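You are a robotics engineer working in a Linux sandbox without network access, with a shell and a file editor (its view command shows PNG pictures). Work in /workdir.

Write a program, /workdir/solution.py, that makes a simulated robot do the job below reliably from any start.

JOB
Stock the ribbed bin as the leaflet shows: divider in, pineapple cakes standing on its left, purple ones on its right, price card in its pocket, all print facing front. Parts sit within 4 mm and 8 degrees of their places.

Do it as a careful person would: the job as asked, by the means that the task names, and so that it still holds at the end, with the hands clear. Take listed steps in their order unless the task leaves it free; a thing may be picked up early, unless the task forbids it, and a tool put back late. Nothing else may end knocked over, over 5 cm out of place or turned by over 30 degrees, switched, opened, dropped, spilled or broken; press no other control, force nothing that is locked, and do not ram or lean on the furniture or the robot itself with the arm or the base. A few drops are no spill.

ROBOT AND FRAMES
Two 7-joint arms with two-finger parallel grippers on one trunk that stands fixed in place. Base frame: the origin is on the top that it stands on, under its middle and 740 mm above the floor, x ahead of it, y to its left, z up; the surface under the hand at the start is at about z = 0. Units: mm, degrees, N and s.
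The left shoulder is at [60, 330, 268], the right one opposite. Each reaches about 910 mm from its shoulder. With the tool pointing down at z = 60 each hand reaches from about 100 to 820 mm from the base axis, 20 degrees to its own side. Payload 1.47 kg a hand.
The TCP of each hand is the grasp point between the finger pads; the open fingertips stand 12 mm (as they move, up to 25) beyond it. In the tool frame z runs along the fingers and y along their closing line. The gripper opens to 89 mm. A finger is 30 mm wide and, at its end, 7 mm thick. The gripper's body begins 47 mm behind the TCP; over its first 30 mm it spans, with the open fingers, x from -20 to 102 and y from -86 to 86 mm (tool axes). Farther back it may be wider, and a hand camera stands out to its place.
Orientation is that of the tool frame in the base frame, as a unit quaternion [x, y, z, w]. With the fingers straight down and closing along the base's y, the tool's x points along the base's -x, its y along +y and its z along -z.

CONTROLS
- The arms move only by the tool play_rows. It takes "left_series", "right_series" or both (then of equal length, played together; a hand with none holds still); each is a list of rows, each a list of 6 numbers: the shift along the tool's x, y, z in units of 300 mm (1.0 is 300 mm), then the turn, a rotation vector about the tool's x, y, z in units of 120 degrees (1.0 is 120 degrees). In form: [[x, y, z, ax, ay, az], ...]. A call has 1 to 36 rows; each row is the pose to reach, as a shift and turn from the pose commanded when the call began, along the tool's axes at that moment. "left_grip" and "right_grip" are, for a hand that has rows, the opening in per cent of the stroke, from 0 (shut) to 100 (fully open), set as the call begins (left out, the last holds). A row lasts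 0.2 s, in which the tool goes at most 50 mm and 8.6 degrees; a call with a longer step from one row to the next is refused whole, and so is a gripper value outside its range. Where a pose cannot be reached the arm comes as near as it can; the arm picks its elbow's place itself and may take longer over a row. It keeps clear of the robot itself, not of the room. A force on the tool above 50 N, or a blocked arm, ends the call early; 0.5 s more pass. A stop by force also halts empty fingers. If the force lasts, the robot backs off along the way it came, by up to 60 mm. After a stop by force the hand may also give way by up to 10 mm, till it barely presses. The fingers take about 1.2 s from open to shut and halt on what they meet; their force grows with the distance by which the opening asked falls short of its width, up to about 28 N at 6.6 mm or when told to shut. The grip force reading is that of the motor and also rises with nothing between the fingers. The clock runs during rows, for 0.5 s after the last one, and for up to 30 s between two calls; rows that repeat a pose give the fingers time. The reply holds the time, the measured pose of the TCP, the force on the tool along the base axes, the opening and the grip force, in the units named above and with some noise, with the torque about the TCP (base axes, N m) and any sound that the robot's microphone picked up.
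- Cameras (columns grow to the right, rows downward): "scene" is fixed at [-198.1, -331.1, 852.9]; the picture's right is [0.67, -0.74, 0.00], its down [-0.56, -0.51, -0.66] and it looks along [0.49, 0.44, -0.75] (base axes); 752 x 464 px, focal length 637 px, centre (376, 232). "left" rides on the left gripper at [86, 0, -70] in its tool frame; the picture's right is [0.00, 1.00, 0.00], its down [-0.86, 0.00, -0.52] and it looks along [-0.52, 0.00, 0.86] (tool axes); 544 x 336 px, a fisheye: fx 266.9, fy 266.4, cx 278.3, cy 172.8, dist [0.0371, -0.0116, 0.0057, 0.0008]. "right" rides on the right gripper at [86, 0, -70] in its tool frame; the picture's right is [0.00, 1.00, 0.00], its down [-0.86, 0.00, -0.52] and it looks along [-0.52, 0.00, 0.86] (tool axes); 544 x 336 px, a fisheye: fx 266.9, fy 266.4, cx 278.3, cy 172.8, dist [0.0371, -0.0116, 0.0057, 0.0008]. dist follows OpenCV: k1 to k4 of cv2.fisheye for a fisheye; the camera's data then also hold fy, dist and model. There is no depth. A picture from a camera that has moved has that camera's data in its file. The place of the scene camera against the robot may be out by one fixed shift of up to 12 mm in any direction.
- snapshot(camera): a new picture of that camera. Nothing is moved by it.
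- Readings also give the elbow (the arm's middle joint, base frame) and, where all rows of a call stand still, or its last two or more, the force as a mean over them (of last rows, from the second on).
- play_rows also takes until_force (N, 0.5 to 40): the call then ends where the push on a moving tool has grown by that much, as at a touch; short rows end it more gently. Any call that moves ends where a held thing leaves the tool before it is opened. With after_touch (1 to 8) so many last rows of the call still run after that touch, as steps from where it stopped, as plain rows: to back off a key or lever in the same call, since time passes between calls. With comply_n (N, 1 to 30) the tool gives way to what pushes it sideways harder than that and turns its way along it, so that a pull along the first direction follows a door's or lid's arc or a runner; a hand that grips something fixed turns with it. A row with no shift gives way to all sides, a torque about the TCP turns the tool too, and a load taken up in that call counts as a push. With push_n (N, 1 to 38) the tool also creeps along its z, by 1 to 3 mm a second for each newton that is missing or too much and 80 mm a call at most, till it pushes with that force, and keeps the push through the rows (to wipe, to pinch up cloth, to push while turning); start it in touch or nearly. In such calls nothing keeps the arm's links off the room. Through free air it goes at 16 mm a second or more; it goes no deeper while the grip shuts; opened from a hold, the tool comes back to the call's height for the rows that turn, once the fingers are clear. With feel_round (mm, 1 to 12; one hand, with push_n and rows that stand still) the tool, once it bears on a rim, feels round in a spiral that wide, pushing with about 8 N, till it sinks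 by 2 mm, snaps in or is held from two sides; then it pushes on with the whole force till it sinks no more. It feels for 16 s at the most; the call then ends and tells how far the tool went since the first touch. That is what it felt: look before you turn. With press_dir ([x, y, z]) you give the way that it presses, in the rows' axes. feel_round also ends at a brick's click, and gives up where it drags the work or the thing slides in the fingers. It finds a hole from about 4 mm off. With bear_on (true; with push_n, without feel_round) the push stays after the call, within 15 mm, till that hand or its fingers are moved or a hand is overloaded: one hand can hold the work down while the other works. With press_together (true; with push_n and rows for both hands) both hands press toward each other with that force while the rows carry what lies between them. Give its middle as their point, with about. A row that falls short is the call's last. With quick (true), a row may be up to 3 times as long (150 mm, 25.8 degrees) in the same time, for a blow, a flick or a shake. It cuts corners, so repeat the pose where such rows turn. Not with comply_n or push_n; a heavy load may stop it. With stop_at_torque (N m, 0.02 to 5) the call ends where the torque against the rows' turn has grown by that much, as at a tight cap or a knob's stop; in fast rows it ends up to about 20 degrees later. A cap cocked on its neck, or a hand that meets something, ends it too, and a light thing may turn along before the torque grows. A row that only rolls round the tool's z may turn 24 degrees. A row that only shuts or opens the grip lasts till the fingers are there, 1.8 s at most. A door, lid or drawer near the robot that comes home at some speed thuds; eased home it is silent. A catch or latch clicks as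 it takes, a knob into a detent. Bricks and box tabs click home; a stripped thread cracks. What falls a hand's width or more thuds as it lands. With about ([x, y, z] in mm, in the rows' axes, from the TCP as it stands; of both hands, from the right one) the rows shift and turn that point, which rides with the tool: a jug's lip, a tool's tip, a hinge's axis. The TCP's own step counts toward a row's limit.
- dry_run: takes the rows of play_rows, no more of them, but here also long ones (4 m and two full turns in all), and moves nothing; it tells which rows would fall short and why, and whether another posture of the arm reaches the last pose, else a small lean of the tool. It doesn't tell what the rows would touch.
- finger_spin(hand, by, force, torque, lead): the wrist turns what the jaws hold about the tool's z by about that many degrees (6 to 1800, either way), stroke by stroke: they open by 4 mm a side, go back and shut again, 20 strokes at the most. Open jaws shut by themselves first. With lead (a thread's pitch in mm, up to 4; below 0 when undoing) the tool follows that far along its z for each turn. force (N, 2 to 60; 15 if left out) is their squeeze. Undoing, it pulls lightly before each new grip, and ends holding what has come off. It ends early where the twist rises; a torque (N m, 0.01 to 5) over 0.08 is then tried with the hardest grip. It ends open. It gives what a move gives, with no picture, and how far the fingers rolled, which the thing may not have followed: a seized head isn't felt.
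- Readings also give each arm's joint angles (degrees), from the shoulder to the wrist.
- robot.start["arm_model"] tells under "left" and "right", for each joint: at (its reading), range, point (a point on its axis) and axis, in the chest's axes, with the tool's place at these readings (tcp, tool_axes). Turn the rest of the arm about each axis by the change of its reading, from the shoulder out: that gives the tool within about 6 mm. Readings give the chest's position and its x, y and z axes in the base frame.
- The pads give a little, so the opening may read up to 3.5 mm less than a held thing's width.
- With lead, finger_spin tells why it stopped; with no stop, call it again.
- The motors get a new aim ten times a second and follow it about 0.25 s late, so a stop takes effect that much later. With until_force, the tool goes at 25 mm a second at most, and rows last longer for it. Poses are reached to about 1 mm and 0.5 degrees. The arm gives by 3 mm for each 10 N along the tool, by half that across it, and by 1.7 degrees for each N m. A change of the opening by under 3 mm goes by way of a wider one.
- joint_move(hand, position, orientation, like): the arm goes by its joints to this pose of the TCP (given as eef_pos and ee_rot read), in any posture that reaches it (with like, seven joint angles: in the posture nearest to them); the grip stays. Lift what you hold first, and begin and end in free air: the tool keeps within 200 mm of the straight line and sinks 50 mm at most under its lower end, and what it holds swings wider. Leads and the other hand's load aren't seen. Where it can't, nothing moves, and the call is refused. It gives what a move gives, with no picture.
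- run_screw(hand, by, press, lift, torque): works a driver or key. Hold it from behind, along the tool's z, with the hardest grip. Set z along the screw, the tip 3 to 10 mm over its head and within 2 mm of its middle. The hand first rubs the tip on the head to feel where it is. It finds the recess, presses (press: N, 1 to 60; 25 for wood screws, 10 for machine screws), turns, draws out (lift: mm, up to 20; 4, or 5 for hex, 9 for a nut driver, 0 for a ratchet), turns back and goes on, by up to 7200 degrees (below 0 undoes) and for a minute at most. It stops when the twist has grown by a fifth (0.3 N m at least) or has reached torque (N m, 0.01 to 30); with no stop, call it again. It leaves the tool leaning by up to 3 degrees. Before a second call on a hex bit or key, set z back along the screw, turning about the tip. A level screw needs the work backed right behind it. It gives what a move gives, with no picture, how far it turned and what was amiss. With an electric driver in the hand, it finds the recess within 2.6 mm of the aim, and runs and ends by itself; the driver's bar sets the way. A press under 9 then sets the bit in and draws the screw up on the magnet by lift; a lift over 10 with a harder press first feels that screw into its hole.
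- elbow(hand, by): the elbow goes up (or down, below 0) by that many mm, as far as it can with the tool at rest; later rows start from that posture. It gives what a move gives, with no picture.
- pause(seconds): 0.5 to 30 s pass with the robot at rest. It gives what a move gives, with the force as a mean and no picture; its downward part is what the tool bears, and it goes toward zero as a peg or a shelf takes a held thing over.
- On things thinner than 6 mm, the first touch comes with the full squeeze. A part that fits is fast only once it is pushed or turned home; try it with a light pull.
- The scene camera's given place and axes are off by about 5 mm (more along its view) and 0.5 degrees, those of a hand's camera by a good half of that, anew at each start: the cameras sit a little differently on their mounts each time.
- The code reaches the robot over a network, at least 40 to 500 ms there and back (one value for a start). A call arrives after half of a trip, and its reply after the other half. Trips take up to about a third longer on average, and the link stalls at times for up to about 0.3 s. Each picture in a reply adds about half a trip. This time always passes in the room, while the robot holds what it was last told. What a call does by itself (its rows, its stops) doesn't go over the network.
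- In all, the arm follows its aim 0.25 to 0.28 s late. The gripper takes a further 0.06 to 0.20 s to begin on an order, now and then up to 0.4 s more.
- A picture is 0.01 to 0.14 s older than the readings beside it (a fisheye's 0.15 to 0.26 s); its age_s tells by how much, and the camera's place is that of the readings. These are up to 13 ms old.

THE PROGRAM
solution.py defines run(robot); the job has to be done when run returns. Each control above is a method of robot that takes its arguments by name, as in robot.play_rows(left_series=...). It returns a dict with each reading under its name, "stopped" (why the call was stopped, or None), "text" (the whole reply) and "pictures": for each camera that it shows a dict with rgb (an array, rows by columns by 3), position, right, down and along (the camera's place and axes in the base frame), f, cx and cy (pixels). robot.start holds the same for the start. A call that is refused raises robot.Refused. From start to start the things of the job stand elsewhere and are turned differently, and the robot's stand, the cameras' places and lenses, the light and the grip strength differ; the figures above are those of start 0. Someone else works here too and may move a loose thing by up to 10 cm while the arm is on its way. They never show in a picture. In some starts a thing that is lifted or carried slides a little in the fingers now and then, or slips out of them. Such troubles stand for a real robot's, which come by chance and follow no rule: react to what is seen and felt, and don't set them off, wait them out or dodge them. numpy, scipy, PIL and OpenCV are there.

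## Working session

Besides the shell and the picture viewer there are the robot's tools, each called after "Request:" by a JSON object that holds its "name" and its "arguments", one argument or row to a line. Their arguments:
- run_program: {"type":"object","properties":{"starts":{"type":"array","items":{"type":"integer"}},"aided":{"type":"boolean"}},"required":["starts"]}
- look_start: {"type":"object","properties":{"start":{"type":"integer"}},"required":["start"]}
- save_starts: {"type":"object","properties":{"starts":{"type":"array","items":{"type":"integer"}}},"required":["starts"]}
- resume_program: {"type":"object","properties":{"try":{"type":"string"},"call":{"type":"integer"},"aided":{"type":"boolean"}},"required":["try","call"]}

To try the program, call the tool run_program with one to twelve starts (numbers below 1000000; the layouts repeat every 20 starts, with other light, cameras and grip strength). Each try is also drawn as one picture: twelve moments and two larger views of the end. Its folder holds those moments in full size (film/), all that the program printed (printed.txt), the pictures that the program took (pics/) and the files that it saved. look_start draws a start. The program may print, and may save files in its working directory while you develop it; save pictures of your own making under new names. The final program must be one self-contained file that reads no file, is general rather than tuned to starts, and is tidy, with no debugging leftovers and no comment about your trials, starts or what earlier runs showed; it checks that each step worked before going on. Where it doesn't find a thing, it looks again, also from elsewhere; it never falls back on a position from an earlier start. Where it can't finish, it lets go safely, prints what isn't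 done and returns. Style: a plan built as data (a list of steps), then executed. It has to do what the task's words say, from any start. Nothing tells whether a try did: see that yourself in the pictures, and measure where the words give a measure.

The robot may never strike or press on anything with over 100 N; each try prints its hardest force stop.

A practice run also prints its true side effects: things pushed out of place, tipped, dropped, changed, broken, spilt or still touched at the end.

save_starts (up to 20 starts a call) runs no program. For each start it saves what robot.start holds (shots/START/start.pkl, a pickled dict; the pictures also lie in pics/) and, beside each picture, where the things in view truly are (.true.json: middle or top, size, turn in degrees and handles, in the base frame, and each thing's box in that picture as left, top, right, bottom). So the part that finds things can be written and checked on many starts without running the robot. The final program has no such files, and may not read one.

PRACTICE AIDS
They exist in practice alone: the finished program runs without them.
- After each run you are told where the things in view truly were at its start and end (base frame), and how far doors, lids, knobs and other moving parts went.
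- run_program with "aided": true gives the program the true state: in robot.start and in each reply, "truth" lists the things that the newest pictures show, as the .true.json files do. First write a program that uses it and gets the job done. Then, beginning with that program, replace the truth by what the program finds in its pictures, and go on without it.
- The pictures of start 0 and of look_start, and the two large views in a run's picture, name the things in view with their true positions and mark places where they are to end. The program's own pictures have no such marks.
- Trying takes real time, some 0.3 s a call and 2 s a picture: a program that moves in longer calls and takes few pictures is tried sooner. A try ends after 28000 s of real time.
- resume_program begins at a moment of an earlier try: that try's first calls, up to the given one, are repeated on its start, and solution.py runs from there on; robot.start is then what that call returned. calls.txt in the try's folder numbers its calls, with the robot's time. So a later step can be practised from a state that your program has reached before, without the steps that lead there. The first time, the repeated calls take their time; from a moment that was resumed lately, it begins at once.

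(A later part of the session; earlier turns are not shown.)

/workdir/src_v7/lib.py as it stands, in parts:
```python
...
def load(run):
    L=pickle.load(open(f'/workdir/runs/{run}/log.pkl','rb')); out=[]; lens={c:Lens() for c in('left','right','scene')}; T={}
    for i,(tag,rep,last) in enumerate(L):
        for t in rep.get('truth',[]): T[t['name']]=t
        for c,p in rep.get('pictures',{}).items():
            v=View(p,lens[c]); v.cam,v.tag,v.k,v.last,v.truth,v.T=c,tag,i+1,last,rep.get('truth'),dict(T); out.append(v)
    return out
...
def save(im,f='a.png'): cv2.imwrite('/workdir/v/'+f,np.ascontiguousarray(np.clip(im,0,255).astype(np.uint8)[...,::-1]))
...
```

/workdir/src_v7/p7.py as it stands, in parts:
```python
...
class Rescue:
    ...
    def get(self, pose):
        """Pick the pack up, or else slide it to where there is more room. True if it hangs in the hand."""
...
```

```bash
cd /workdir; for s in 2040 2050; do echo == $s; cat runs/048_start$s/printed.txt | cut -c1-230; done
```

```text
== 2040
    cal 3 0.80 [268.8, 109.6, 0.0, -8.5] [-2.7, 0.3, 4.4, 0.0, -0.0, -0.1]
    stock blue tray [284.7, -180.6, 0.0, 0.2]: pu'(-88,35.0|0.9) pi(-44,35.0|1.1) pu(0,35.0|1.1) pi(44,35.0|1.1) pu(88,35.0|0.9) ca(0,-65.0|1.1)
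    cal 3 0.83 [268.8, 110.4, 0.0, -8.8] [1.6, 0.4, 5.1, 0.1, -0.2, -0.1]
    stock brown tray [284.7, 361.1, 0.0, 179.7]: pi'(-88,35.0|1.3) pu'(-44,35.0|1.0) pi(0,35.0|1.2) pi'(44,35.0|0.8) pu'(88,35.0|1.4) di(-0,-66.0|0.0)
    pick divider [285.4, 426.4, 52.0, 89.7] left 90 0 off 0 -> True gap 2.5 t=88
    stock bin [273.7, 109.9, 0.0, -8.9]: di(-4,0.0|0.0)
Done: divider in its guides
    pick pineapple [241.0, -145.5, 45.0, 0.2] right -90 0 off 0 -> True gap 30.0 t=138
    measure pineapple True [88.0, 56.0, 41.0, 0.0]
Done: pineapple cake in slot 5 from the front
    pick pineapple [372.8, 325.6, 45.0, -0.3] left 90 40 off 14 -> True gap 30.1 t=172
    measure pineapple True [44.0, 59.0, 41.0, 0.0]
    measure pineapple True [44.0, 67.2, 41.0, 0.0]
    stock bin [273.4, 110.7, 0.0, -8.7]: pi(88,56.0|2.0) pi(44,67.2|2.0) di(-4,0.0|0.0)
    pick pineapple [327.1, 170.5, 41.0, -8.7] left 90 40 off 14 -> False gap 87.8 t=214
    measure pineapple True [44.0, 67.2, 41.0, 0.0]
    stock bin [273.5, 111.4, 0.0, -8.7]: pi(88,56.0|2.9) pi(44,67.2|2.8) di(-4,0.0|0.0)
    pick pineapple [327.1, 171.3, 41.0, -8.7] left 90 40 off 14 -> False gap 88.3 t=243
    measure pineapple True [44.0, 65.8, 41.0, 0.0]
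    stock bin [273.6, 111.9, 0.0, -8.6]: pi(88,56.0|3.8) pi(44,65.8|3.7) di(-4,0.0|0.0)
    pick pineapple [326.9, 170.4, 41.0, -8.6] left 90 40 off 14 -> False gap 87.7 t=268
    measure pineapple True [44.0, 68.8, 41.0, 0.0]
    stock bin [273.9, 113.3, 0.0, -8.3]: pi(88,56.0|4.8) pi(44,68.8|4.4) di(-4,0.0|0.0)
    pick pineapple [327.4, 174.9, 41.0, -8.3] left 90 40 off 14 -> False gap 88.3 t=294
    measure pineapple True [44.0, 50.5, 41.0, 0.0]
    pick pineapple [324.8, 157.1, 41.0, -8.2] left 90 40 off 14 -> True gap 30.1 t=306
    measure pineapple True [44.0, 62.2, 41.0, 0.0]
    measure pineapple True [44.0, 70.5, 41.0, 0.0]
    stock bin [273.9, 113.8, 0.0, -8.3]: pi(88,56.0|5.8) pi(44,70.5|5.1) di(-4,0.0|0.0)
    pick pineapple [327.5, 177.2, 41.0, -8.3] left 90 40 off 14 -> False gap 88.1 t=336
    measure pineapple True [44.0, 68.5, 41.0, 0.0]
    stock bin [273.8, 114.1, 0.0, -8.2]: pi(88,56.0|6.7) pi(44,68.5|5.8) di(-4,0.0|0.0)
    pick pineapple [327.2, 175.7, 41.0, -8.2] left 90 40 off 14 -> False gap 88.4 t=362
    measure pineapple True [44.0, 68.5, 41.0, 0.0]
    stock bin [273.9, 114.0, 0.0, -8.2]: pi(88,56.0|7.7) pi(44,68.5|6.5) di(-4,0.0|0.0)
    pick pineapple [327.2, 175.5, 41.0, -8.2] left 90 40 off 14 -> False gap 88.1 t=387
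    measure pineapple True [44.0, 68.5, 41.0, 0.0]
    stock bin [274.0, 115.0, 0.0, -8.0]: pi(88,56.0|8.6) pi(44,68.5|7.3) di(-4,0.0|0.0)
    pick pineapple [327.1, 176.8, 41.0, -8.0] left 90 40 off 14 -> False gap 88.2 t=412
    measure pineapple True [44.0, 68.5, 41.0, 0.0]
    stock bin [274.0, 115.3, 0.0, -7.9]: pi(88,56.0|9.5) pi(44,68.5|7.9) di(-4,0.0|0.0)
    pick pineapple [327.0, 177.1, 41.0, -7.9] left 90 40 off 14 -> False gap 88.5 t=437
    measure pineapple True [44.0, 68.5, 41.0, 0.0]
    stock bin [273.7, 116.1, 0.0, -7.8]: pi(88,56.0|10.5) pi(44,68.5|8.6) di(-4,0.0|0.0)
    pick pineapple [326.6, 178.0, 41.0, -7.8] left 90 40 off 14 -> False gap 87.4 t=463
    measure pineapple True [44.0, 68.5, 41.0, 0.0]
    stock bin [274.1, 117.8, 0.0, -7.4]: pi(88,56.0|11.4) pi(44,68.5|9.3) di(-4,0.0|0.0)
    pick pineapple [326.6, 180.0, 41.0, -7.4] left 90 40 off 14 -> False gap 87.6 t=488
    measure pineapple True [44.0, 68.5, 41.0, 0.0]
    stock bin [274.8, 119.5, 0.0, -7.5]: pi(88,56.0|12.3) pi(44,68.5|9.9) di(-4,0.0|0.0)
    pick pineapple [327.3, 181.7, 41.0, -7.5] left 90 40 off 14 -> False gap 88.3 t=517
    measure pineapple True [44.0, 71.2, 41.0, 0.0]
    stock bin [275.0, 120.2, 0.0, -7.3]: pi(88,56.0|13.2) pi(44,71.2|10.5) di(-4,0.0|0.0)
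    pick pineapple [327.8, 185.2, 41.0, -7.3] left 90 40 off 14 -> False gap 88.3 t=542
    measure pineapple False [44.0, 71.2, 41.0, 0.0]
    stock bin [274.9, 120.0, 0.0, -7.3]: pi(88,56.0|14.2) pi(44,71.2|11.1) di(-4,0.0|0.0)
Stopped: the pineapple does not go in. Not done: pineapple cake in slot 4 from the front; pineapple cake in slot 3 from the front; pineapple cake in slot 2 from the front; pineapple cake in slot 1 from the front; purple cake in sl
calls 398
                                                                                                                                                                                                                                      
== 2050
    cal 3 0.84 [270.7, 84.1, 0.0, 8.1] [-1.3, 0.8, 1.2, 0.2, 0.2, 0.0]
    stock blue tray [285.1, -180.5, 0.0, 0.3]: pu'(-88,35.0|1.0) pi(-44,35.0|0.8) pu(0,35.0|1.1) pi(44,35.0|1.1) pu(88,35.0|0.9) ca(0,-65.0|1.2)
    cal 3 0.84 [270.3, 83.8, 0.0, 7.7] [-0.4, 0.7, -0.9, -0.1, -0.1, -0.0]
    stock brown tray [275.6, 393.6, 0.0, -178.0]: pi'(-88,35.0|0.9) pu'(-44,35.0|0.9) pi(0,35.0|0.9) pi'(44,35.0|0.9) pu'(88,35.0|1.5) di(0,-66.0|0.0)
    pick divider [273.3, 458.9, 52.0, 91.9] left 90 0 off 0 -> True gap 2.7 t=90
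    stock bin [274.9, 84.6, 0.0, 7.7]: di(-4,0.0|0.0)
Done: divider in its guides
    pick pineapple [365.3, 362.0, 45.0, 2.1] left 90 40 off 14 -> True gap 30.0 t=132
    measure pineapple True [88.0, 58.5, 41.0, 0.0]
    measure pineapple True [88.0, 58.5, 41.0, 0.0]
    pick pineapple [357.5, 154.3, 41.0, 7.3] left 90 40 off 14 -> True gap 30.0 t=164
Done: pineapple cake in slot 5 from the front
    measure pineapple True [0.0, 36.5, 45.0, 0.0]
   #116 pick.can_reach left hand would fall short: row 1 (row 1: joint 2, 4 at its end (1 is at the shoulder); short by 134.0 mm and 109.0 degrees; another posture of the arm reaches the last pose)
   #117 pick.can_reach left hand would fall short: row 1 (row 1: joint 2, 4 at its end (1 is at the shoulder); short by 90.0 mm and 84.0 degrees; another posture of the arm reaches the last pose)
    pick pineapple [276.5, 356.7, 45.0, -178.0] left 90 40 off 14 -> True gap 29.8 t=187
   #122 place.bring.travel REFUSED it found no way there; nothing moved
   #123 place.bring.travel.can_reach left hand would fall short: row 4 (row 4: joint 2, 4 at its end (1 is at the shoulder); short by 15.0 mm and 14.0 degrees; another posture of the arm reaches the last pose)
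The pineapple did not go in and is put back.
    measure pineapple True [0.0, 36.5, 45.0, 0.0]
    stock bin [279.5, 85.8, 0.0, 6.8]: pi(88,54.0|1.1) di(-4,0.0|0.0)
    pick pineapple [233.7, 356.9, 45.0, 2.0] left 90 40 off 14 -> True gap 29.9 t=233
    measure pineapple True [44.0, 59.0, 41.0, 0.0]
    measure pineapple True [44.0, 59.0, 41.0, 0.0]
    pick pineapple [316.5, 149.8, 41.0, 6.8] left 90 40 off 14 -> True gap 30.2 t=261
    measure pineapple True [44.0, 62.0, 41.0, 0.0]
    measure pineapple True [44.0, 62.0, 41.0, 0.0]
    pick pineapple [316.7, 152.2, 41.0, 6.8] left 90 40 off 14 -> True gap 29.9 t=280
    measure pineapple True [44.0, 45.5, 41.0, 0.0]
Done: pineapple cake in slot 4 from the front
    measure pineapple True [0.0, 36.5, 45.0, 0.0]
   #200 pick.can_reach left hand would fall short: row 1 (row 1: joint 2, 4 at its end (1 is at the shoulder); short by 126.0 mm and 100.0 degrees; another posture of the arm reaches the last pose)
    pick pineapple [276.7, 356.7, 45.0, -178.0] left 90 30 off 14 -> True gap 29.8 t=305
   #206 place.bring.travel REFUSED it found no way there; nothing moved
    measure pineapple True [0.0, 56.2, 41.0, 0.0]
    measure pineapple True [0.0, 56.2, 41.0, 0.0]
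    pick pineapple [276.0, 136.4, 41.0, 5.9] left 90 30 off 14 -> True gap 29.9 t=342
Done: pineapple cake in slot 3 from the front
    pick pineapple [241.1, -144.9, 45.0, 0.4] right -90 0 off 0 -> True gap 29.8 t=366
    measure pineapple True [-44.0, 55.5, 41.0, 0.0]
Done: pineapple cake in slot 2 from the front
    measure pineapple True [44.0, 46.5, 45.0, 0.0]
    pick pineapple [329.4, -132.0, 45.0, 0.4] right -90 40 off -14 -> True gap 30.1 t=396
The pineapple did not go in and is put back.
    measure pineapple True [44.0, 43.8, 45.0, 0.0]
    stock bin [281.9, 79.9, 0.0, 6.4]: pi(-44,55.5|1.9) pi(88,54.0|2.5) pi(0,54.0|2.8) pi(44,54.0|1.9) di(-4,0.0|0.0)
    measure pineapple True [44.0, 39.8, 45.0, 0.0]
    pick pineapple [329.6, -139.2, 45.0, 0.2] right -90 30 off -14 -> True gap 30.2 t=451
The pineapple did not go in and is put back.
    measure pineapple True [44.0, 30.2, 45.0, 0.0]
    stock bin [282.1, 80.0, 0.0, 6.3]: pi(-44,55.5|2.9) pi(88,54.0|3.8) pi(0,54.0|4.6) pi(44,54.0|2.8) di(-4,0.0|0.0)
    measure pineapple True [44.0, 30.2, 45.0, 0.0]
    pick pineapple [328.6, -149.5, 45.0, -0.2] left 90 0 off 0 -> True gap 30.1 t=508
Done: pineapple cake in slot 1 from the front
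    pick purple [189.7, 355.4, 45.0, 2.0] left 90 40 off 14 -> True gap 29.9 t=540
    measure purple True [88.0, -49.2, 41.0, 0.0]
    measure purple True [88.0, -49.2, 41.0, 0.0]
    pick purple [377.6, 42.0, 41.0, 6.2] left 90 40 off 14 -> True gap 29.9 t=574
Done: purple cake in slot 5 from the front
    pick purple [321.3, 360.4, 45.0, 2.1] left 90 40 off 14 -> True gap 30.0 t=594
    measure purple True [44.0, -48.5, 41.0, 0.0]
    measure purple True [44.0, -48.5, 41.0, 0.0]
    pick purple [338.3, 38.1, 41.0, 6.5] left 90 40 off 14 -> True gap 29.9 t=623
Done: purple cake in slot 4 from the front
    pick purple [285.7, -143.4, 45.0, 0.4] right -90 40 off -14 -> True gap 30.1 t=649
    measure purple True [0.0, -59.0, 41.0, 0.0]
    measure purple True [0.0, -51.0, 41.0, 0.0]
    pick purple [294.7, 30.5, 41.0, 6.5] left 90 40 off 14 -> True gap 29.8 t=684
    measure purple True [0.0, -52.5, 41.0, 0.0]
Done: purple cake in slot 3 from the front
    measure purple True [88.0, 36.5, 45.0, 0.0]
    pick purple [373.6, -142.2, 45.0, 0.3] right -90 40 off -14 -> True gap 30.2 t=708
    measure purple True [-44.0, -60.2, 41.0, 0.0]
    measure purple True [-44.0, -51.8, 41.0, 0.0]
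    pick purple [250.9, 24.8, 41.0, 6.4] left 90 40 off 14 -> True gap 30.1 t=742
Done: purple cake in slot 2 from the front
    measure purple True [-88.0, 36.5, 45.0, -180.0]
   #497 pick.can_reach right hand would fall short: row 1 (row 1: the arm would meet the robot's body; short by 80.0 mm and 81.0 degrees; another posture of the arm reaches the last pose)
   #498 pick.can_reach right hand would fall short: row 1 (row 1: the arm would meet the robot's body; short by 64.0 mm and 81.0 degrees; another posture of the arm reaches the last pose)
    pick purple [197.1, -142.6, 45.0, -179.7] right -90 40 off -14 -> True gap 30.1 t=768
   #503 place.bring.travel REFUSED it found no way there; nothing moved
   #504 place.bring.travel.can_reach right hand would fall short: row 6 (row 6: the arm would meet the robot's body; short by 7.0 mm and 92.0 degrees; another posture of the arm reaches the last pose)
The purple did not go in and is put back.
    measure purple True [-88.0, 36.5, 45.0, -180.0]
    stock bin [288.9, 79.9, 0.0, 6.8]: pi(-44,55.5|4.1) pu(0,-52.5|2.3) pi(-88,54.0|2.3) pu(-44,-54.0|1.8) pi(88,54.0|5.2) pu(44,-54.0|1.7) pi(0,54.0|6.5) pi(44,54.0|3.7) pu(88,-54.0|2.2) di(-4,0.0|0.0)
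   #529 pick.can_reach right hand would fall short: row 1 (row 1: the arm would meet the robot's body; short by 75.0 mm and 77.0 degrees; another posture of the arm reaches the last pose)
   #530 pick.can_reach right hand would fall short: row 1 (row 1: the arm would meet the robot's body; short by 62.0 mm and 81.0 degrees; another posture of the arm reaches the last pose)
    pick purple [197.1, -144.2, 45.0, -179.6] right -90 30 off -14 -> True gap 30.0 t=818
Done: purple cake in slot 1 from the front
    pick card [285.7, -243.8, 37.0, -89.7] right -90 0 off -22 -> True gap 1.6 t=852
    stock bin [288.8, 79.8, 0.0, 7.0]: pu(-88,-54.0|1.8) pi(-44,55.5|5.2) pu(0,-52.5|3.5) pi(-88,54.0|3.4) pu(-44,-54.0|2.7) ca(-139,-1.0|1.8) pi(88,54.0|6.6) pu(44,-54.0|2.5) pi(0,54.0|8.3) pi(44,54.0|4.6) pu(88,-54.0|2.9) di(-4,
Done: price card in its pocket
calls 571
                                                                                                                                                                                                                                      
```

```bash
cd /workdir; python - <<'E'
import pickle, numpy as np
from PIL import Image
from scipy.spatial.transform import Rotation as R
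ims=[]
for d in ('048_start2040','048_start2050'):
    log = pickle.load(open(f'runs/{d}/log.pkl','rb')); k=0
    for n,e in enumerate(log):
        if e[0]=='snapshot' and (e[1] in('hover.look','look')):
            h=e[2]['camera']; p=e[3]['pictures'][h]
            if p['along'][2]<-0.97:
                k+=1
                if (d[-2:]=='40' and k in(1,2,3)) or (d[-2:]=='50' and k in (1,15,16,20,21,22)):
                    print(d,n,e[1],np.round(p['position']),np.round(p['along'],2)); ims.append(p['rgb'])
W=np.vstack([np.hstack(ims[i:i+3]) for i in (0,3,6)]); Image.fromarray(W).save('v/steep.png')
E
```

```text
048_start2040 102 hover.look [372. 318. 293.] [-0.   -0.16 -0.99]
048_start2040 118 look [325. 150. 293.] [-0.02 -0.15 -0.99]
048_start2040 121 hover.look [326. 154. 293.] [-0.03 -0.15 -0.99]
048_start2050 77 hover.look [365. 353. 293.] [ 0.01 -0.15 -0.99]
048_start2050 216 look [278. 107. 287.] [-0.    0.02 -1.  ]
048_start2050 219 hover.look [278. 110. 288.] [-0.    0.02 -1.  ]
048_start2050 290 hover.look [ 329. -110.  290.] [ 0.   -0.02 -1.  ]
048_start2050 312 look [ 330. -114.  289.] [ 0.   -0.02 -1.  ]
048_start2050 346 hover.look [189. 348. 293.] [ 0.   -0.15 -0.99]
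```

View /workdir/v/steep.png

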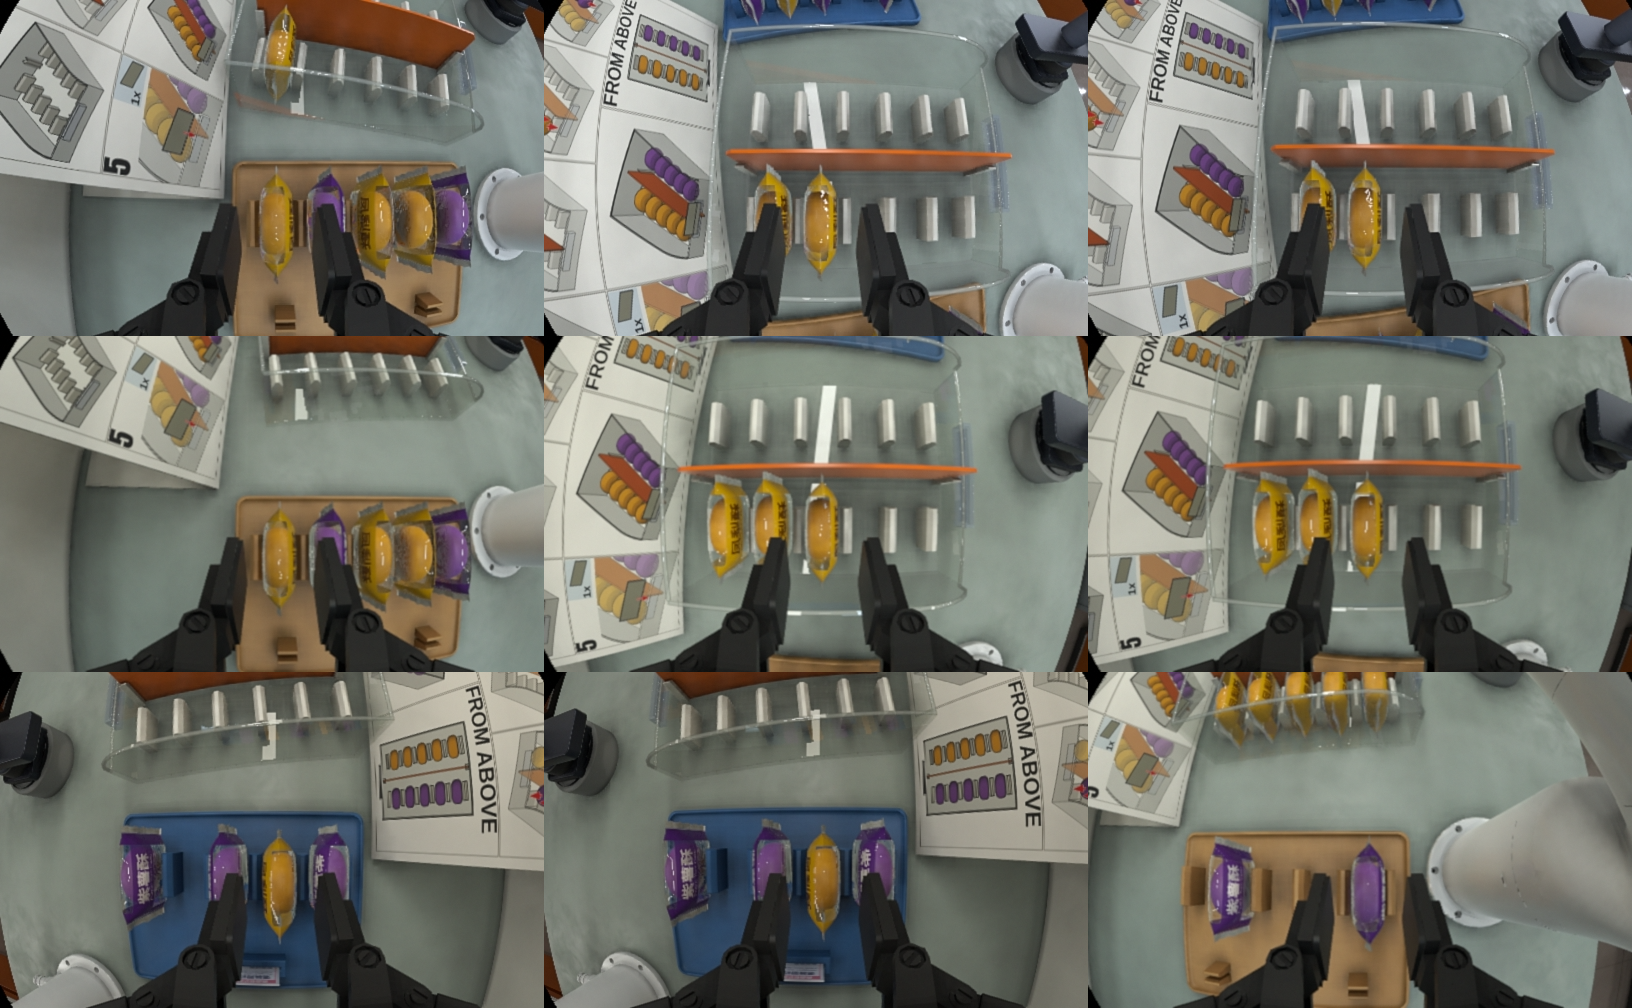

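```bash
cd /workdir; grep -hE "pick (pineapple|purple)" runs/03[1-9]*/printed.txt runs/044*/printed.txt | sed -E 's/\[.*\]//' | awk '{print $2,$5}' | sort | uniq -c; cat runs/048_start2042/printed.txt | cut -c1-170 | grep -v measure; sed -n 1,110p src/p2.py
```

```text
    137 pineapple 0
      7 pineapple 15
    139 purple 0
      1 purple 15
      8 purple 30
    cal 3 0.83 [366.9, 5.9, 0.0, 6.2] [-1.2, -0.7, -2.0, 0.1, -0.0, -0.1]
    stock blue tray [384.4, -280.5, 0.0, 0.2]: pu'(-88,35.0|1.0) pi(-44,35.0|0.7) pu(0,35.0|1.0) pi(44,35.0|1.0) pu(88,35.0|0.9) ca(0,-65.0|1.2)
    cal 3 0.86 [366.8, 5.2, 0.0, 5.9] [-1.7, 3.0, 6.2, -0.2, -0.1, -0.0]
    stock brown tray [376.7, 250.5, 0.0, 179.6]: pi'(-88,35.0|1.3) pu'(-44,35.0|1.0) pi(0,35.0|2.0) pi'(44,35.0|0.7) pu'(88,35.0|0.8) di(0,-66.0|0.0)
    pick divider [377.1, 316.3, 52.0, 89.5] left 90 0 off 0 -> True gap 2.8 t=99
    stock bin [371.2, 5.4, 0.0, 5.8]: di(-4,0.0|0.0)
Done: divider in its guides
    pick pineapple [376.0, 214.9, 45.0, 179.6] left 90 40 off 14 -> True gap 29.9 t=148
    LOST SIGHT of bin
The pineapple did not go in and is put back.
   #101 place.bring.travel REFUSED it found no way there; nothing moved
    stock bin [372.4, -67.9, 0.0, 0.4]: di(-4,0.0|0.0)
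   #126 pick.can_reach left hand would fall short: row 1 (row 1: joint 7 at its end (1 is at the shoulder); short by 23.0 mm and 17.0 degrees; another posture of the arm 
   #127 pick.can_reach left hand would fall short: row 1 (row 1: joint 7 at its end (1 is at the shoulder); short by 28.0 mm and 21.0 degrees; another posture of the arm 
    pick pineapple [376.4, 171.4, 45.0, 179.7] left -90 40 off -14 -> True gap 30.0 t=227
   #132 place.bring.travel REFUSED it found no way there; nothing moved
   #133 place.bring.travel.can_reach left hand would fall short: row 6 (row 6: the arm is stretched; short by 9.0 mm and 60.0 degrees; another posture of the arm reaches 
The pineapple did not go in and is put back.
    stock bin [372.2, -67.8, 0.0, 0.5]: di(-4,0.0|0.0)
    pick pineapple [464.6, 215.3, 45.0, -0.3] left 90 40 off 14 -> True gap 30.4 t=276
    pick pineapple [461.4, -15.3, 41.0, 0.5] right -90 40 off -14 -> True gap 28.2 t=320
The pineapple slipped out of the fingers.
    sight 4 views [461, -11, 44] n[1.0, 0.01, -0.02] top[0.02, -0.0, 1.0] score 1652
    slotted in bin
    stock bin [375.8, -67.7, 0.0, 0.5]: di(-4,0.0|0.0) pi(88,54.0|0.9)
    pick pineapple [464.2, -14.8, 41.0, 0.5] right -90 40 off -14 -> True gap 30.3 t=379
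Done: pineapple cake in slot 5 from the front
    pick pineapple [332.8, 215.2, 45.0, -0.3] left 90 40 off 14 -> True gap 30.4 t=409
    pick pineapple [425.2, -16.0, 41.0, 0.4] right -90 40 off -14 -> True gap 30.1 t=446
Done: pineapple cake in slot 4 from the front
    pick pineapple [375.9, 174.2, 45.0, 179.6] left 90 30 off 14 -> True gap 30.0 t=472
Done: pineapple cake in slot 3 from the front
    pick pineapple [340.7, -242.7, 45.0, 0.3] right -90 40 off -14 -> True gap 30.1 t=513
    pick pineapple [337.3, -18.5, 41.0, 0.4] right -90 40 off -14 -> True gap 29.9 t=543
Done: pineapple cake in slot 2 from the front
    pick pineapple [428.9, -243.6, 45.0, 0.3] right -90 40 off -14 -> True gap 30.4 t=563
    pick pineapple [293.3, -17.7, 41.0, 0.1] left 90 40 off 14 -> True gap 30.2 t=600
Done: pineapple cake in slot 1 from the front
    pick purple [296.9, -244.3, 45.0, -179.8] right 90 40 off 14 -> True gap 30.1 t=630
   #376 place.bring.travel REFUSED it found no way there; nothing moved
    pick purple [470.9, -122.8, 41.0, 0.5] right -90 40 off -14 -> True gap 30.0 t=677
Done: purple cake in slot 5 from the front
    pick purple [288.7, 215.6, 45.0, -0.4] left 90 40 off 14 -> True gap 29.8 t=704
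    pick purple [430.9, -124.1, 41.0, 1.2] right -90 40 off -14 -> True gap 30.2 t=741
Done: purple cake in slot 4 from the front
    pick purple [420.8, 215.5, 45.0, -0.3] left 90 40 off 14 -> True gap 29.9 t=767
    pick purple [386.5, -123.8, 41.0, 1.2] right -90 40 off -14 -> True gap 30.2 t=805
Done: purple cake in slot 3 from the front
    pick purple [472.5, -242.3, 45.0, 0.2] right -90 40 off -14 -> True gap 30.0 t=824
    pick purple [342.6, -127.3, 41.0, 1.2] right -90 40 off -14 -> True gap 29.8 t=855
Done: purple cake in slot 2 from the front
    pick purple [385.0, -244.4, 45.0, 0.3] right -90 40 off -14 -> True gap 30.1 t=875
    pick purple [298.8, -126.2, 41.0, 1.3] right -90 40 off -14 -> True gap 29.7 t=904
    stock bin [385.7, -67.4, 0.0, 1.3]: pu(88,-54.0|1.6) pi(-44,54.0|1.7) pu(-88,-54.0|1.8) pi(-88,54.2|1.8) pu(-44,-54.0|1.5) pu(0,-54.0|2.0) pi(0,54.0|3.6) pi(44,54.0|1
    stock bin [385.6, -67.8, 0.0, 1.2]: pu(88,-54.0|2.3) pi(-44,54.0|2.8) pu(-88,-54.0|2.6) pi(-88,54.2|2.5) pu(-44,-54.0|2.0) pu(0,-54.0|3.0) pi(0,54.0|5.2) pi(44,54.0|2
Done: purple cake in slot 1 from the front
    pick card [385.2, -344.1, 37.0, -89.8] right -90 0 off -22 -> True gap 1.8 t=958
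    stock bin [385.7, -67.4, 0.0, 1.2]: pu(88,-54.0|3.0) pi(-44,54.0|3.9) pu(-88,-54.0|3.4) pi(-88,54.2|3.2) pu(-44,-54.0|2.6) ca(-139,-1.0|1.8) pu(0,-54.0|4.1) pi(0,54.0
Done: price card in its pocket
calls 596
                                                                                                                                                                          


# ---------------------------------------------------------------- pictures

def ramp(value, low, high):
    return np.clip((value - low) / (high - low), 0, 1)


@dataclass
class Lens:
    """What is learnt about one camera: the colour that it gives the table, and how it sits off its mount."""
    table: np.ndarray = None
    mount: tuple = (0.0,) * 6
    known: bool = False


class View:
    """One picture, with the means to project points into it and to tell its colours apart."""

    def __init__(self, picture, lens):
        self.picture, self.lens = picture, lens
        left, _, right = np.linalg.svd(np.array([picture['right'], picture['down'], picture['along']], float).T)
        self.nominal = frame(*picture['position'])
        self.nominal[:3, :3] = left @ right
        self.rgb = picture['rgb'].astype(np.float32)
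        if lens.table is None:
            lens.table = self.table_colour()

    def table_colour(self):
        pixels = self.rgb.reshape(-1, 3)
        pixels = pixels[(pixels.min(1) > 30) & (pixels.max(1) < 1.45 * pixels.min(1))]
        colour = np.median(pixels, 0)
        for _ in range(5):
            tint = np.log(pixels / colour)
            tint = abs(tint - tint.mean(1, keepdims=True)).max(1)
            colour = np.median(pixels[tint <= max(0.04, np.percentile(tint, 20))], 0)
        return colour

    @property
    def pose(self):
        return self.nominal @ twist(self.lens.mount)

    @property
    def eye(self):
        return self.pose[:3, 3]

    def project(self, points):
        picture, ray = self.picture, local(self.pose, points)
        radius = np.hypot(ray[..., 0], ray[..., 1]) + 1e-9
        angle = np.arctan2(radius, ray[..., 2])
        if 'dist' in picture:
            bent = angle * np.polyval([*picture['dist'][::-1], 1], angle ** 2)
        else:
            bent = np.tan(np.minimum(angle, 1.4))
        focal = [picture['f'], picture.get('fy', picture['f'])]
        return ray[..., :2] * (bent / radius)[..., None] * focal + [picture['cx'], picture['cy']]

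    def inside(self, pixels, margin=2):
        return ((pixels >= margin) & (pixels <= np.array(self.rgb.shape[1::-1]) - 1 - margin)).all(-1)

    def sample(self, name, points):
        """A map's values where the points show; zero outside the picture."""
        pixels = self.project(points).astype(np.float32)
        flat = pixels.reshape(-1, pixels.shape[-2], 2)
        return cv2.remap(self.maps[name], flat, None, cv2.INTER_LINEAR).reshape(pixels.shape[:-1])

    @cached_property
    def maps(self):
        """Maps of the picture, each high where its namesake shows."""
        red, green, blue = cv2.split((cv2.GaussianBlur(self.rgb, (0, 0), 0.6) + 2) / self.lens.table.astype(np.float32))
        total = red + green + blue
        warm, cool = (red - green) / total, (blue - (red + green) / 2) / total
        lilac = ((red + blue) / 2 - green) / total
        lit = ramp(np.maximum(red, blue), 0.2, 0.3)
        strength = np.hypot(warm, cool)
        hue = np.degrees(np.arctan2(cool, warm)) + 28 * strength

        def hues(low, high, soft=3):
            return ramp(hue, low - soft, low + soft) * ramp(hue, high + soft, high - soft) * lit

        maps = {
            'light': total / 3,
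            'cool': cool * lit,
            'divider edge': red - green,
            'blue edge': (blue - red) * 1.5,
            'brown edge': red - blue,
            'pineapple cake': red - 0.7 * blue,
            'purple cake': 1.5 * red - 1.6 * green + 0.5 * blue,
            'grey': ramp(strength, 0.07, 0.04) * ramp(total, 1.2, 1.6),
            'blue': hues(103, 142) * ramp(strength, 0.03, 0.16),
            'brown': hues(-53, -39) * ramp(strength, 0.04, 0.15) * ramp(strength, 0.31, 0.26),
            'purple': hues(18, 80) * ramp(strength, 0.04, 0.12),
            'pineapple': (hues(-72, -42, 2) * ramp(strength - 0.014 * (hue + 47), 0.22, 0.28)
                          * ramp(strength, 0.08, 0.14)),
            'divider': hues(-41, -24, 2) * ramp(warm, 0.14, 0.28),
            'card': ramp(lilac, 0.008, 0.018) * ramp(strength, 0.12, 0.08) * ramp(total, 1.6, 2),
            'lime': hues(-108, -84) * ramp(strength, 0.05, 0.15),
            'dark': 1 - lit,
        }
        relief = maps['light'] / cv2.medianBlur((maps['light'] * 100).clip(1, 255).astype(np.uint8), 31) * 100 - 1
        maps['ridge'] = relief.clip(-0.15, 0.15) / 0.15 * maps['grey']
        for tray in ('blue', 'brown'):
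            maps[tray + ' tray'] = maps[tray] - maps['grey']
        return {name: values.astype(np.float32) for name, values in maps.items()}


# ---------------------------------------------------------------- finding things

MOUNT_DOUBT = (2, 2, 3, 0.15, 0.15, 0.15)
```

```bash
cd /workdir; python - <<'E'
import pickle, numpy as np
from PIL import Image
log = pickle.load(open('runs/048_start2042/log.pkl','rb')); ims=[]
for n,(name,tag,kw,r) in enumerate(log):
    if 68<=n<=124:
        h=kw.get('hand') or kw.get('camera') or ('left' if 'left_series' in kw else 'right')
        if name=='snapshot':
            print(n,tag); 
            if len(ims)<9: ims.append(r['pictures'][h]['rgb'])
        elif name=='dry_run': print(n,tag,r['text'][:80])
        elif 'refused' in r: print(n,tag,r)
        else: print(n,tag,r['time'],r[h+'_eef_pos'],r[h+'_wrist_force'],r[h+'_finger_gap'],(r['stopped'] or '')[:50],[l for l in r['text'].split('\n') if 'sound' in l or 'heard' in l])
W=np.vstack([np.hstack(ims[i:i+3]) for i in (0,3,6)]); Image.fromarray(W).save('v/moved.png')
E
```

```text
68 place.lower.move 116.9 [369.0, 5.4, 73.8] [0.2, 0.1, 1.1] 2.8 stopped in row 19 (left hand): the force on the to []
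69 place.lower.grip.move 118.4 [369.0, 5.4, 73.7] [0.1, -0.4, -0.5] 12.1  []
70 place.lower.rise.move 121.0 [367.2, 4.9, 184.3] [0.8, 0.0, 0.2] 12.1  []
71 review.study.look_from.travel 123.7 [301.5, -2.6, 199.5] [-0.3, -0.4, 0.9] 12.1  []
72 review.study.look_from.look.move 126.2 [301.7, -2.4, 199.6] [-1.8, 0.1, 0.6] 88.4  []
73 review.study.look_from.look
74 review.study.look_from.travel 128.8 [432.5, 11.4, 200.1] [-0.7, 1.0, 0.3] 88.4  []
75 review.study.look_from.look.move 130.9 [432.5, 11.4, 200.1] [-0.4, 0.3, 0.5] 88.4  []
76 review.study.look_from.look
77 review.recount.rise.move 133.3 [432.5, 11.4, 200.1] [-0.3, 0.0, 0.2] 88.4  []
78 hover.travel 138.0 [376.0, 201.6, 185.2] [1.1, -1.1, -0.4] 88.4  []
79 hover.look.move 140.1 [376.0, 201.5, 185.1] [-0.9, -0.8, -0.4] 33.8  []
80 hover.look
81 pick.can_reach every row is in reach
82 pick.can_reach every row is in reach
83 pick.can_reach every row is in reach
84 pick.move 144.0 [375.3, 200.3, 123.1] [-0.5, 0.5, -0.5] 33.8  []
85 pick.move 146.6 [376.0, 201.1, 82.5] [0.8, 0.0, 0.9] 33.8  []
86 pick.grip.move 148.1 [376.1, 201.5, 82.6] [-0.3, -0.8, -0.2] 29.9  []
87 place.bring.rise.move 151.0 [376.5, 200.9, 205.4] [-0.5, 0.0, -0.1] 29.9  []
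88 place.bring.travel 157.0 [452.4, 81.5, 205.4] [1.1, 0.5, -0.3] 29.9  []
89 place.bring.look.move 158.2 [452.1, 81.5, 205.2] [0.3, 0.8, -0.5] 29.9  []
90 place.bring.look
91 place.bring.locate.look_from.travel 161.7 [370.9, 5.4, 280.2] [-0.2, -0.2, 0.1] 29.9  []
92 place.bring.locate.look_from.look.move 162.9 [370.9, 5.5, 279.9] [-0.5, -0.3, -0.8] 29.9  []
93 place.bring.locate.look_from.look
94 place.bring.rise.move 166.1 [370.9, 5.5, 279.9] [0.4, -0.4, -1.3] 29.9  []
95 place.bring.travel 168.8 [460.8, -2.7, 204.9] [0.6, -0.2, -0.2] 29.9  []
96 place.bring.look.move 170.1 [460.4, -2.7, 205.0] [0.4, 0.4, -1.5] 29.9  []
97 place.bring.look
98 place.move 172.3 [460.6, -2.8, 197.0] [0.8, 0.3, -0.4] 29.9  []
99 place.lower.move 175.1 [460.0, -3.5, 161.2] [0.0, 0.6, -0.3] 29.9 stopped in row 10 (left hand): the force on the to []
100 place.bring.rise.move 177.2 [459.9, -3.5, 205.9] [0.2, -0.1, 0.6] 29.9  []
101 place.bring.travel {'refused': 'it found no way there; nothing moved'}
102 place.bring.travel.can_reach every row is in reach
103 place.bring.travel.move 185.4 [377.5, 201.5, 204.9] [-0.1, -0.1, -0.3] 29.9  []
104 place.bring.look.move 186.6 [377.4, 201.5, 204.9] [-0.4, 0.3, -0.3] 29.9  []
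105 place.bring.look
106 place.move 188.9 [375.8, 201.7, 197.2] [-0.5, -0.1, 0.3] 29.9  []
107 place.lower.move 194.0 [375.5, 203.0, 103.1] [0.2, -0.6, 0.1] 29.9 stopped in row 21 (left hand): the force on the to []
108 place.lower.grip.move 195.2 [375.5, 203.0, 103.0] [0.5, 0.4, 0.0] 33.9  []
109 place.lower.rise.move 197.7 [376.4, 202.8, 183.6] [0.1, -0.5, 0.4] 33.9  []
110 look.move 198.9 [376.2, 202.9, 184.2] [0.3, -0.2, 0.5] 33.9  []
111 look
112 locate.look_from.travel 202.6 [372.2, -70.1, 279.6] [0.7, -0.5, 0.0] 33.9  []
113 locate.look_from.look.move 204.7 [371.9, -70.0, 280.0] [-0.8, -0.2, -0.3] 87.8  []
114 locate.look_from.look
115 review.study.look_from.travel 207.6 [306.4, -68.4, 199.5] [-0.2, 1.1, -0.4] 87.8  []
116 review.study.look_from.look.move 208.8 [306.8, -68.4, 199.9] [1.0, 0.2, 0.8] 87.8  []
117 review.study.look_from.look
118 review.study.look_from.travel 210.8 [439.4, -67.2, 200.1] [0.1, -0.2, -0.1] 87.8  []
119 review.study.look_from.look.move 212.1 [438.5, -67.2, 199.8] [0.0, 0.0, 0.6] 88.2  []
120 review.study.look_from.look
121 review.recount.rise.move 214.4 [438.5, -67.2, 199.7] [0.7, -0.7, -0.6] 88.2  []
122 hover.travel 217.0 [375.7, 185.7, 185.1] [0.2, -0.3, -0.2] 87.8  []
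123 hover.look.move 219.2 [375.6, 185.6, 185.0] [-0.5, 0.1, 0.7] 33.6  []
124 hover.look
```

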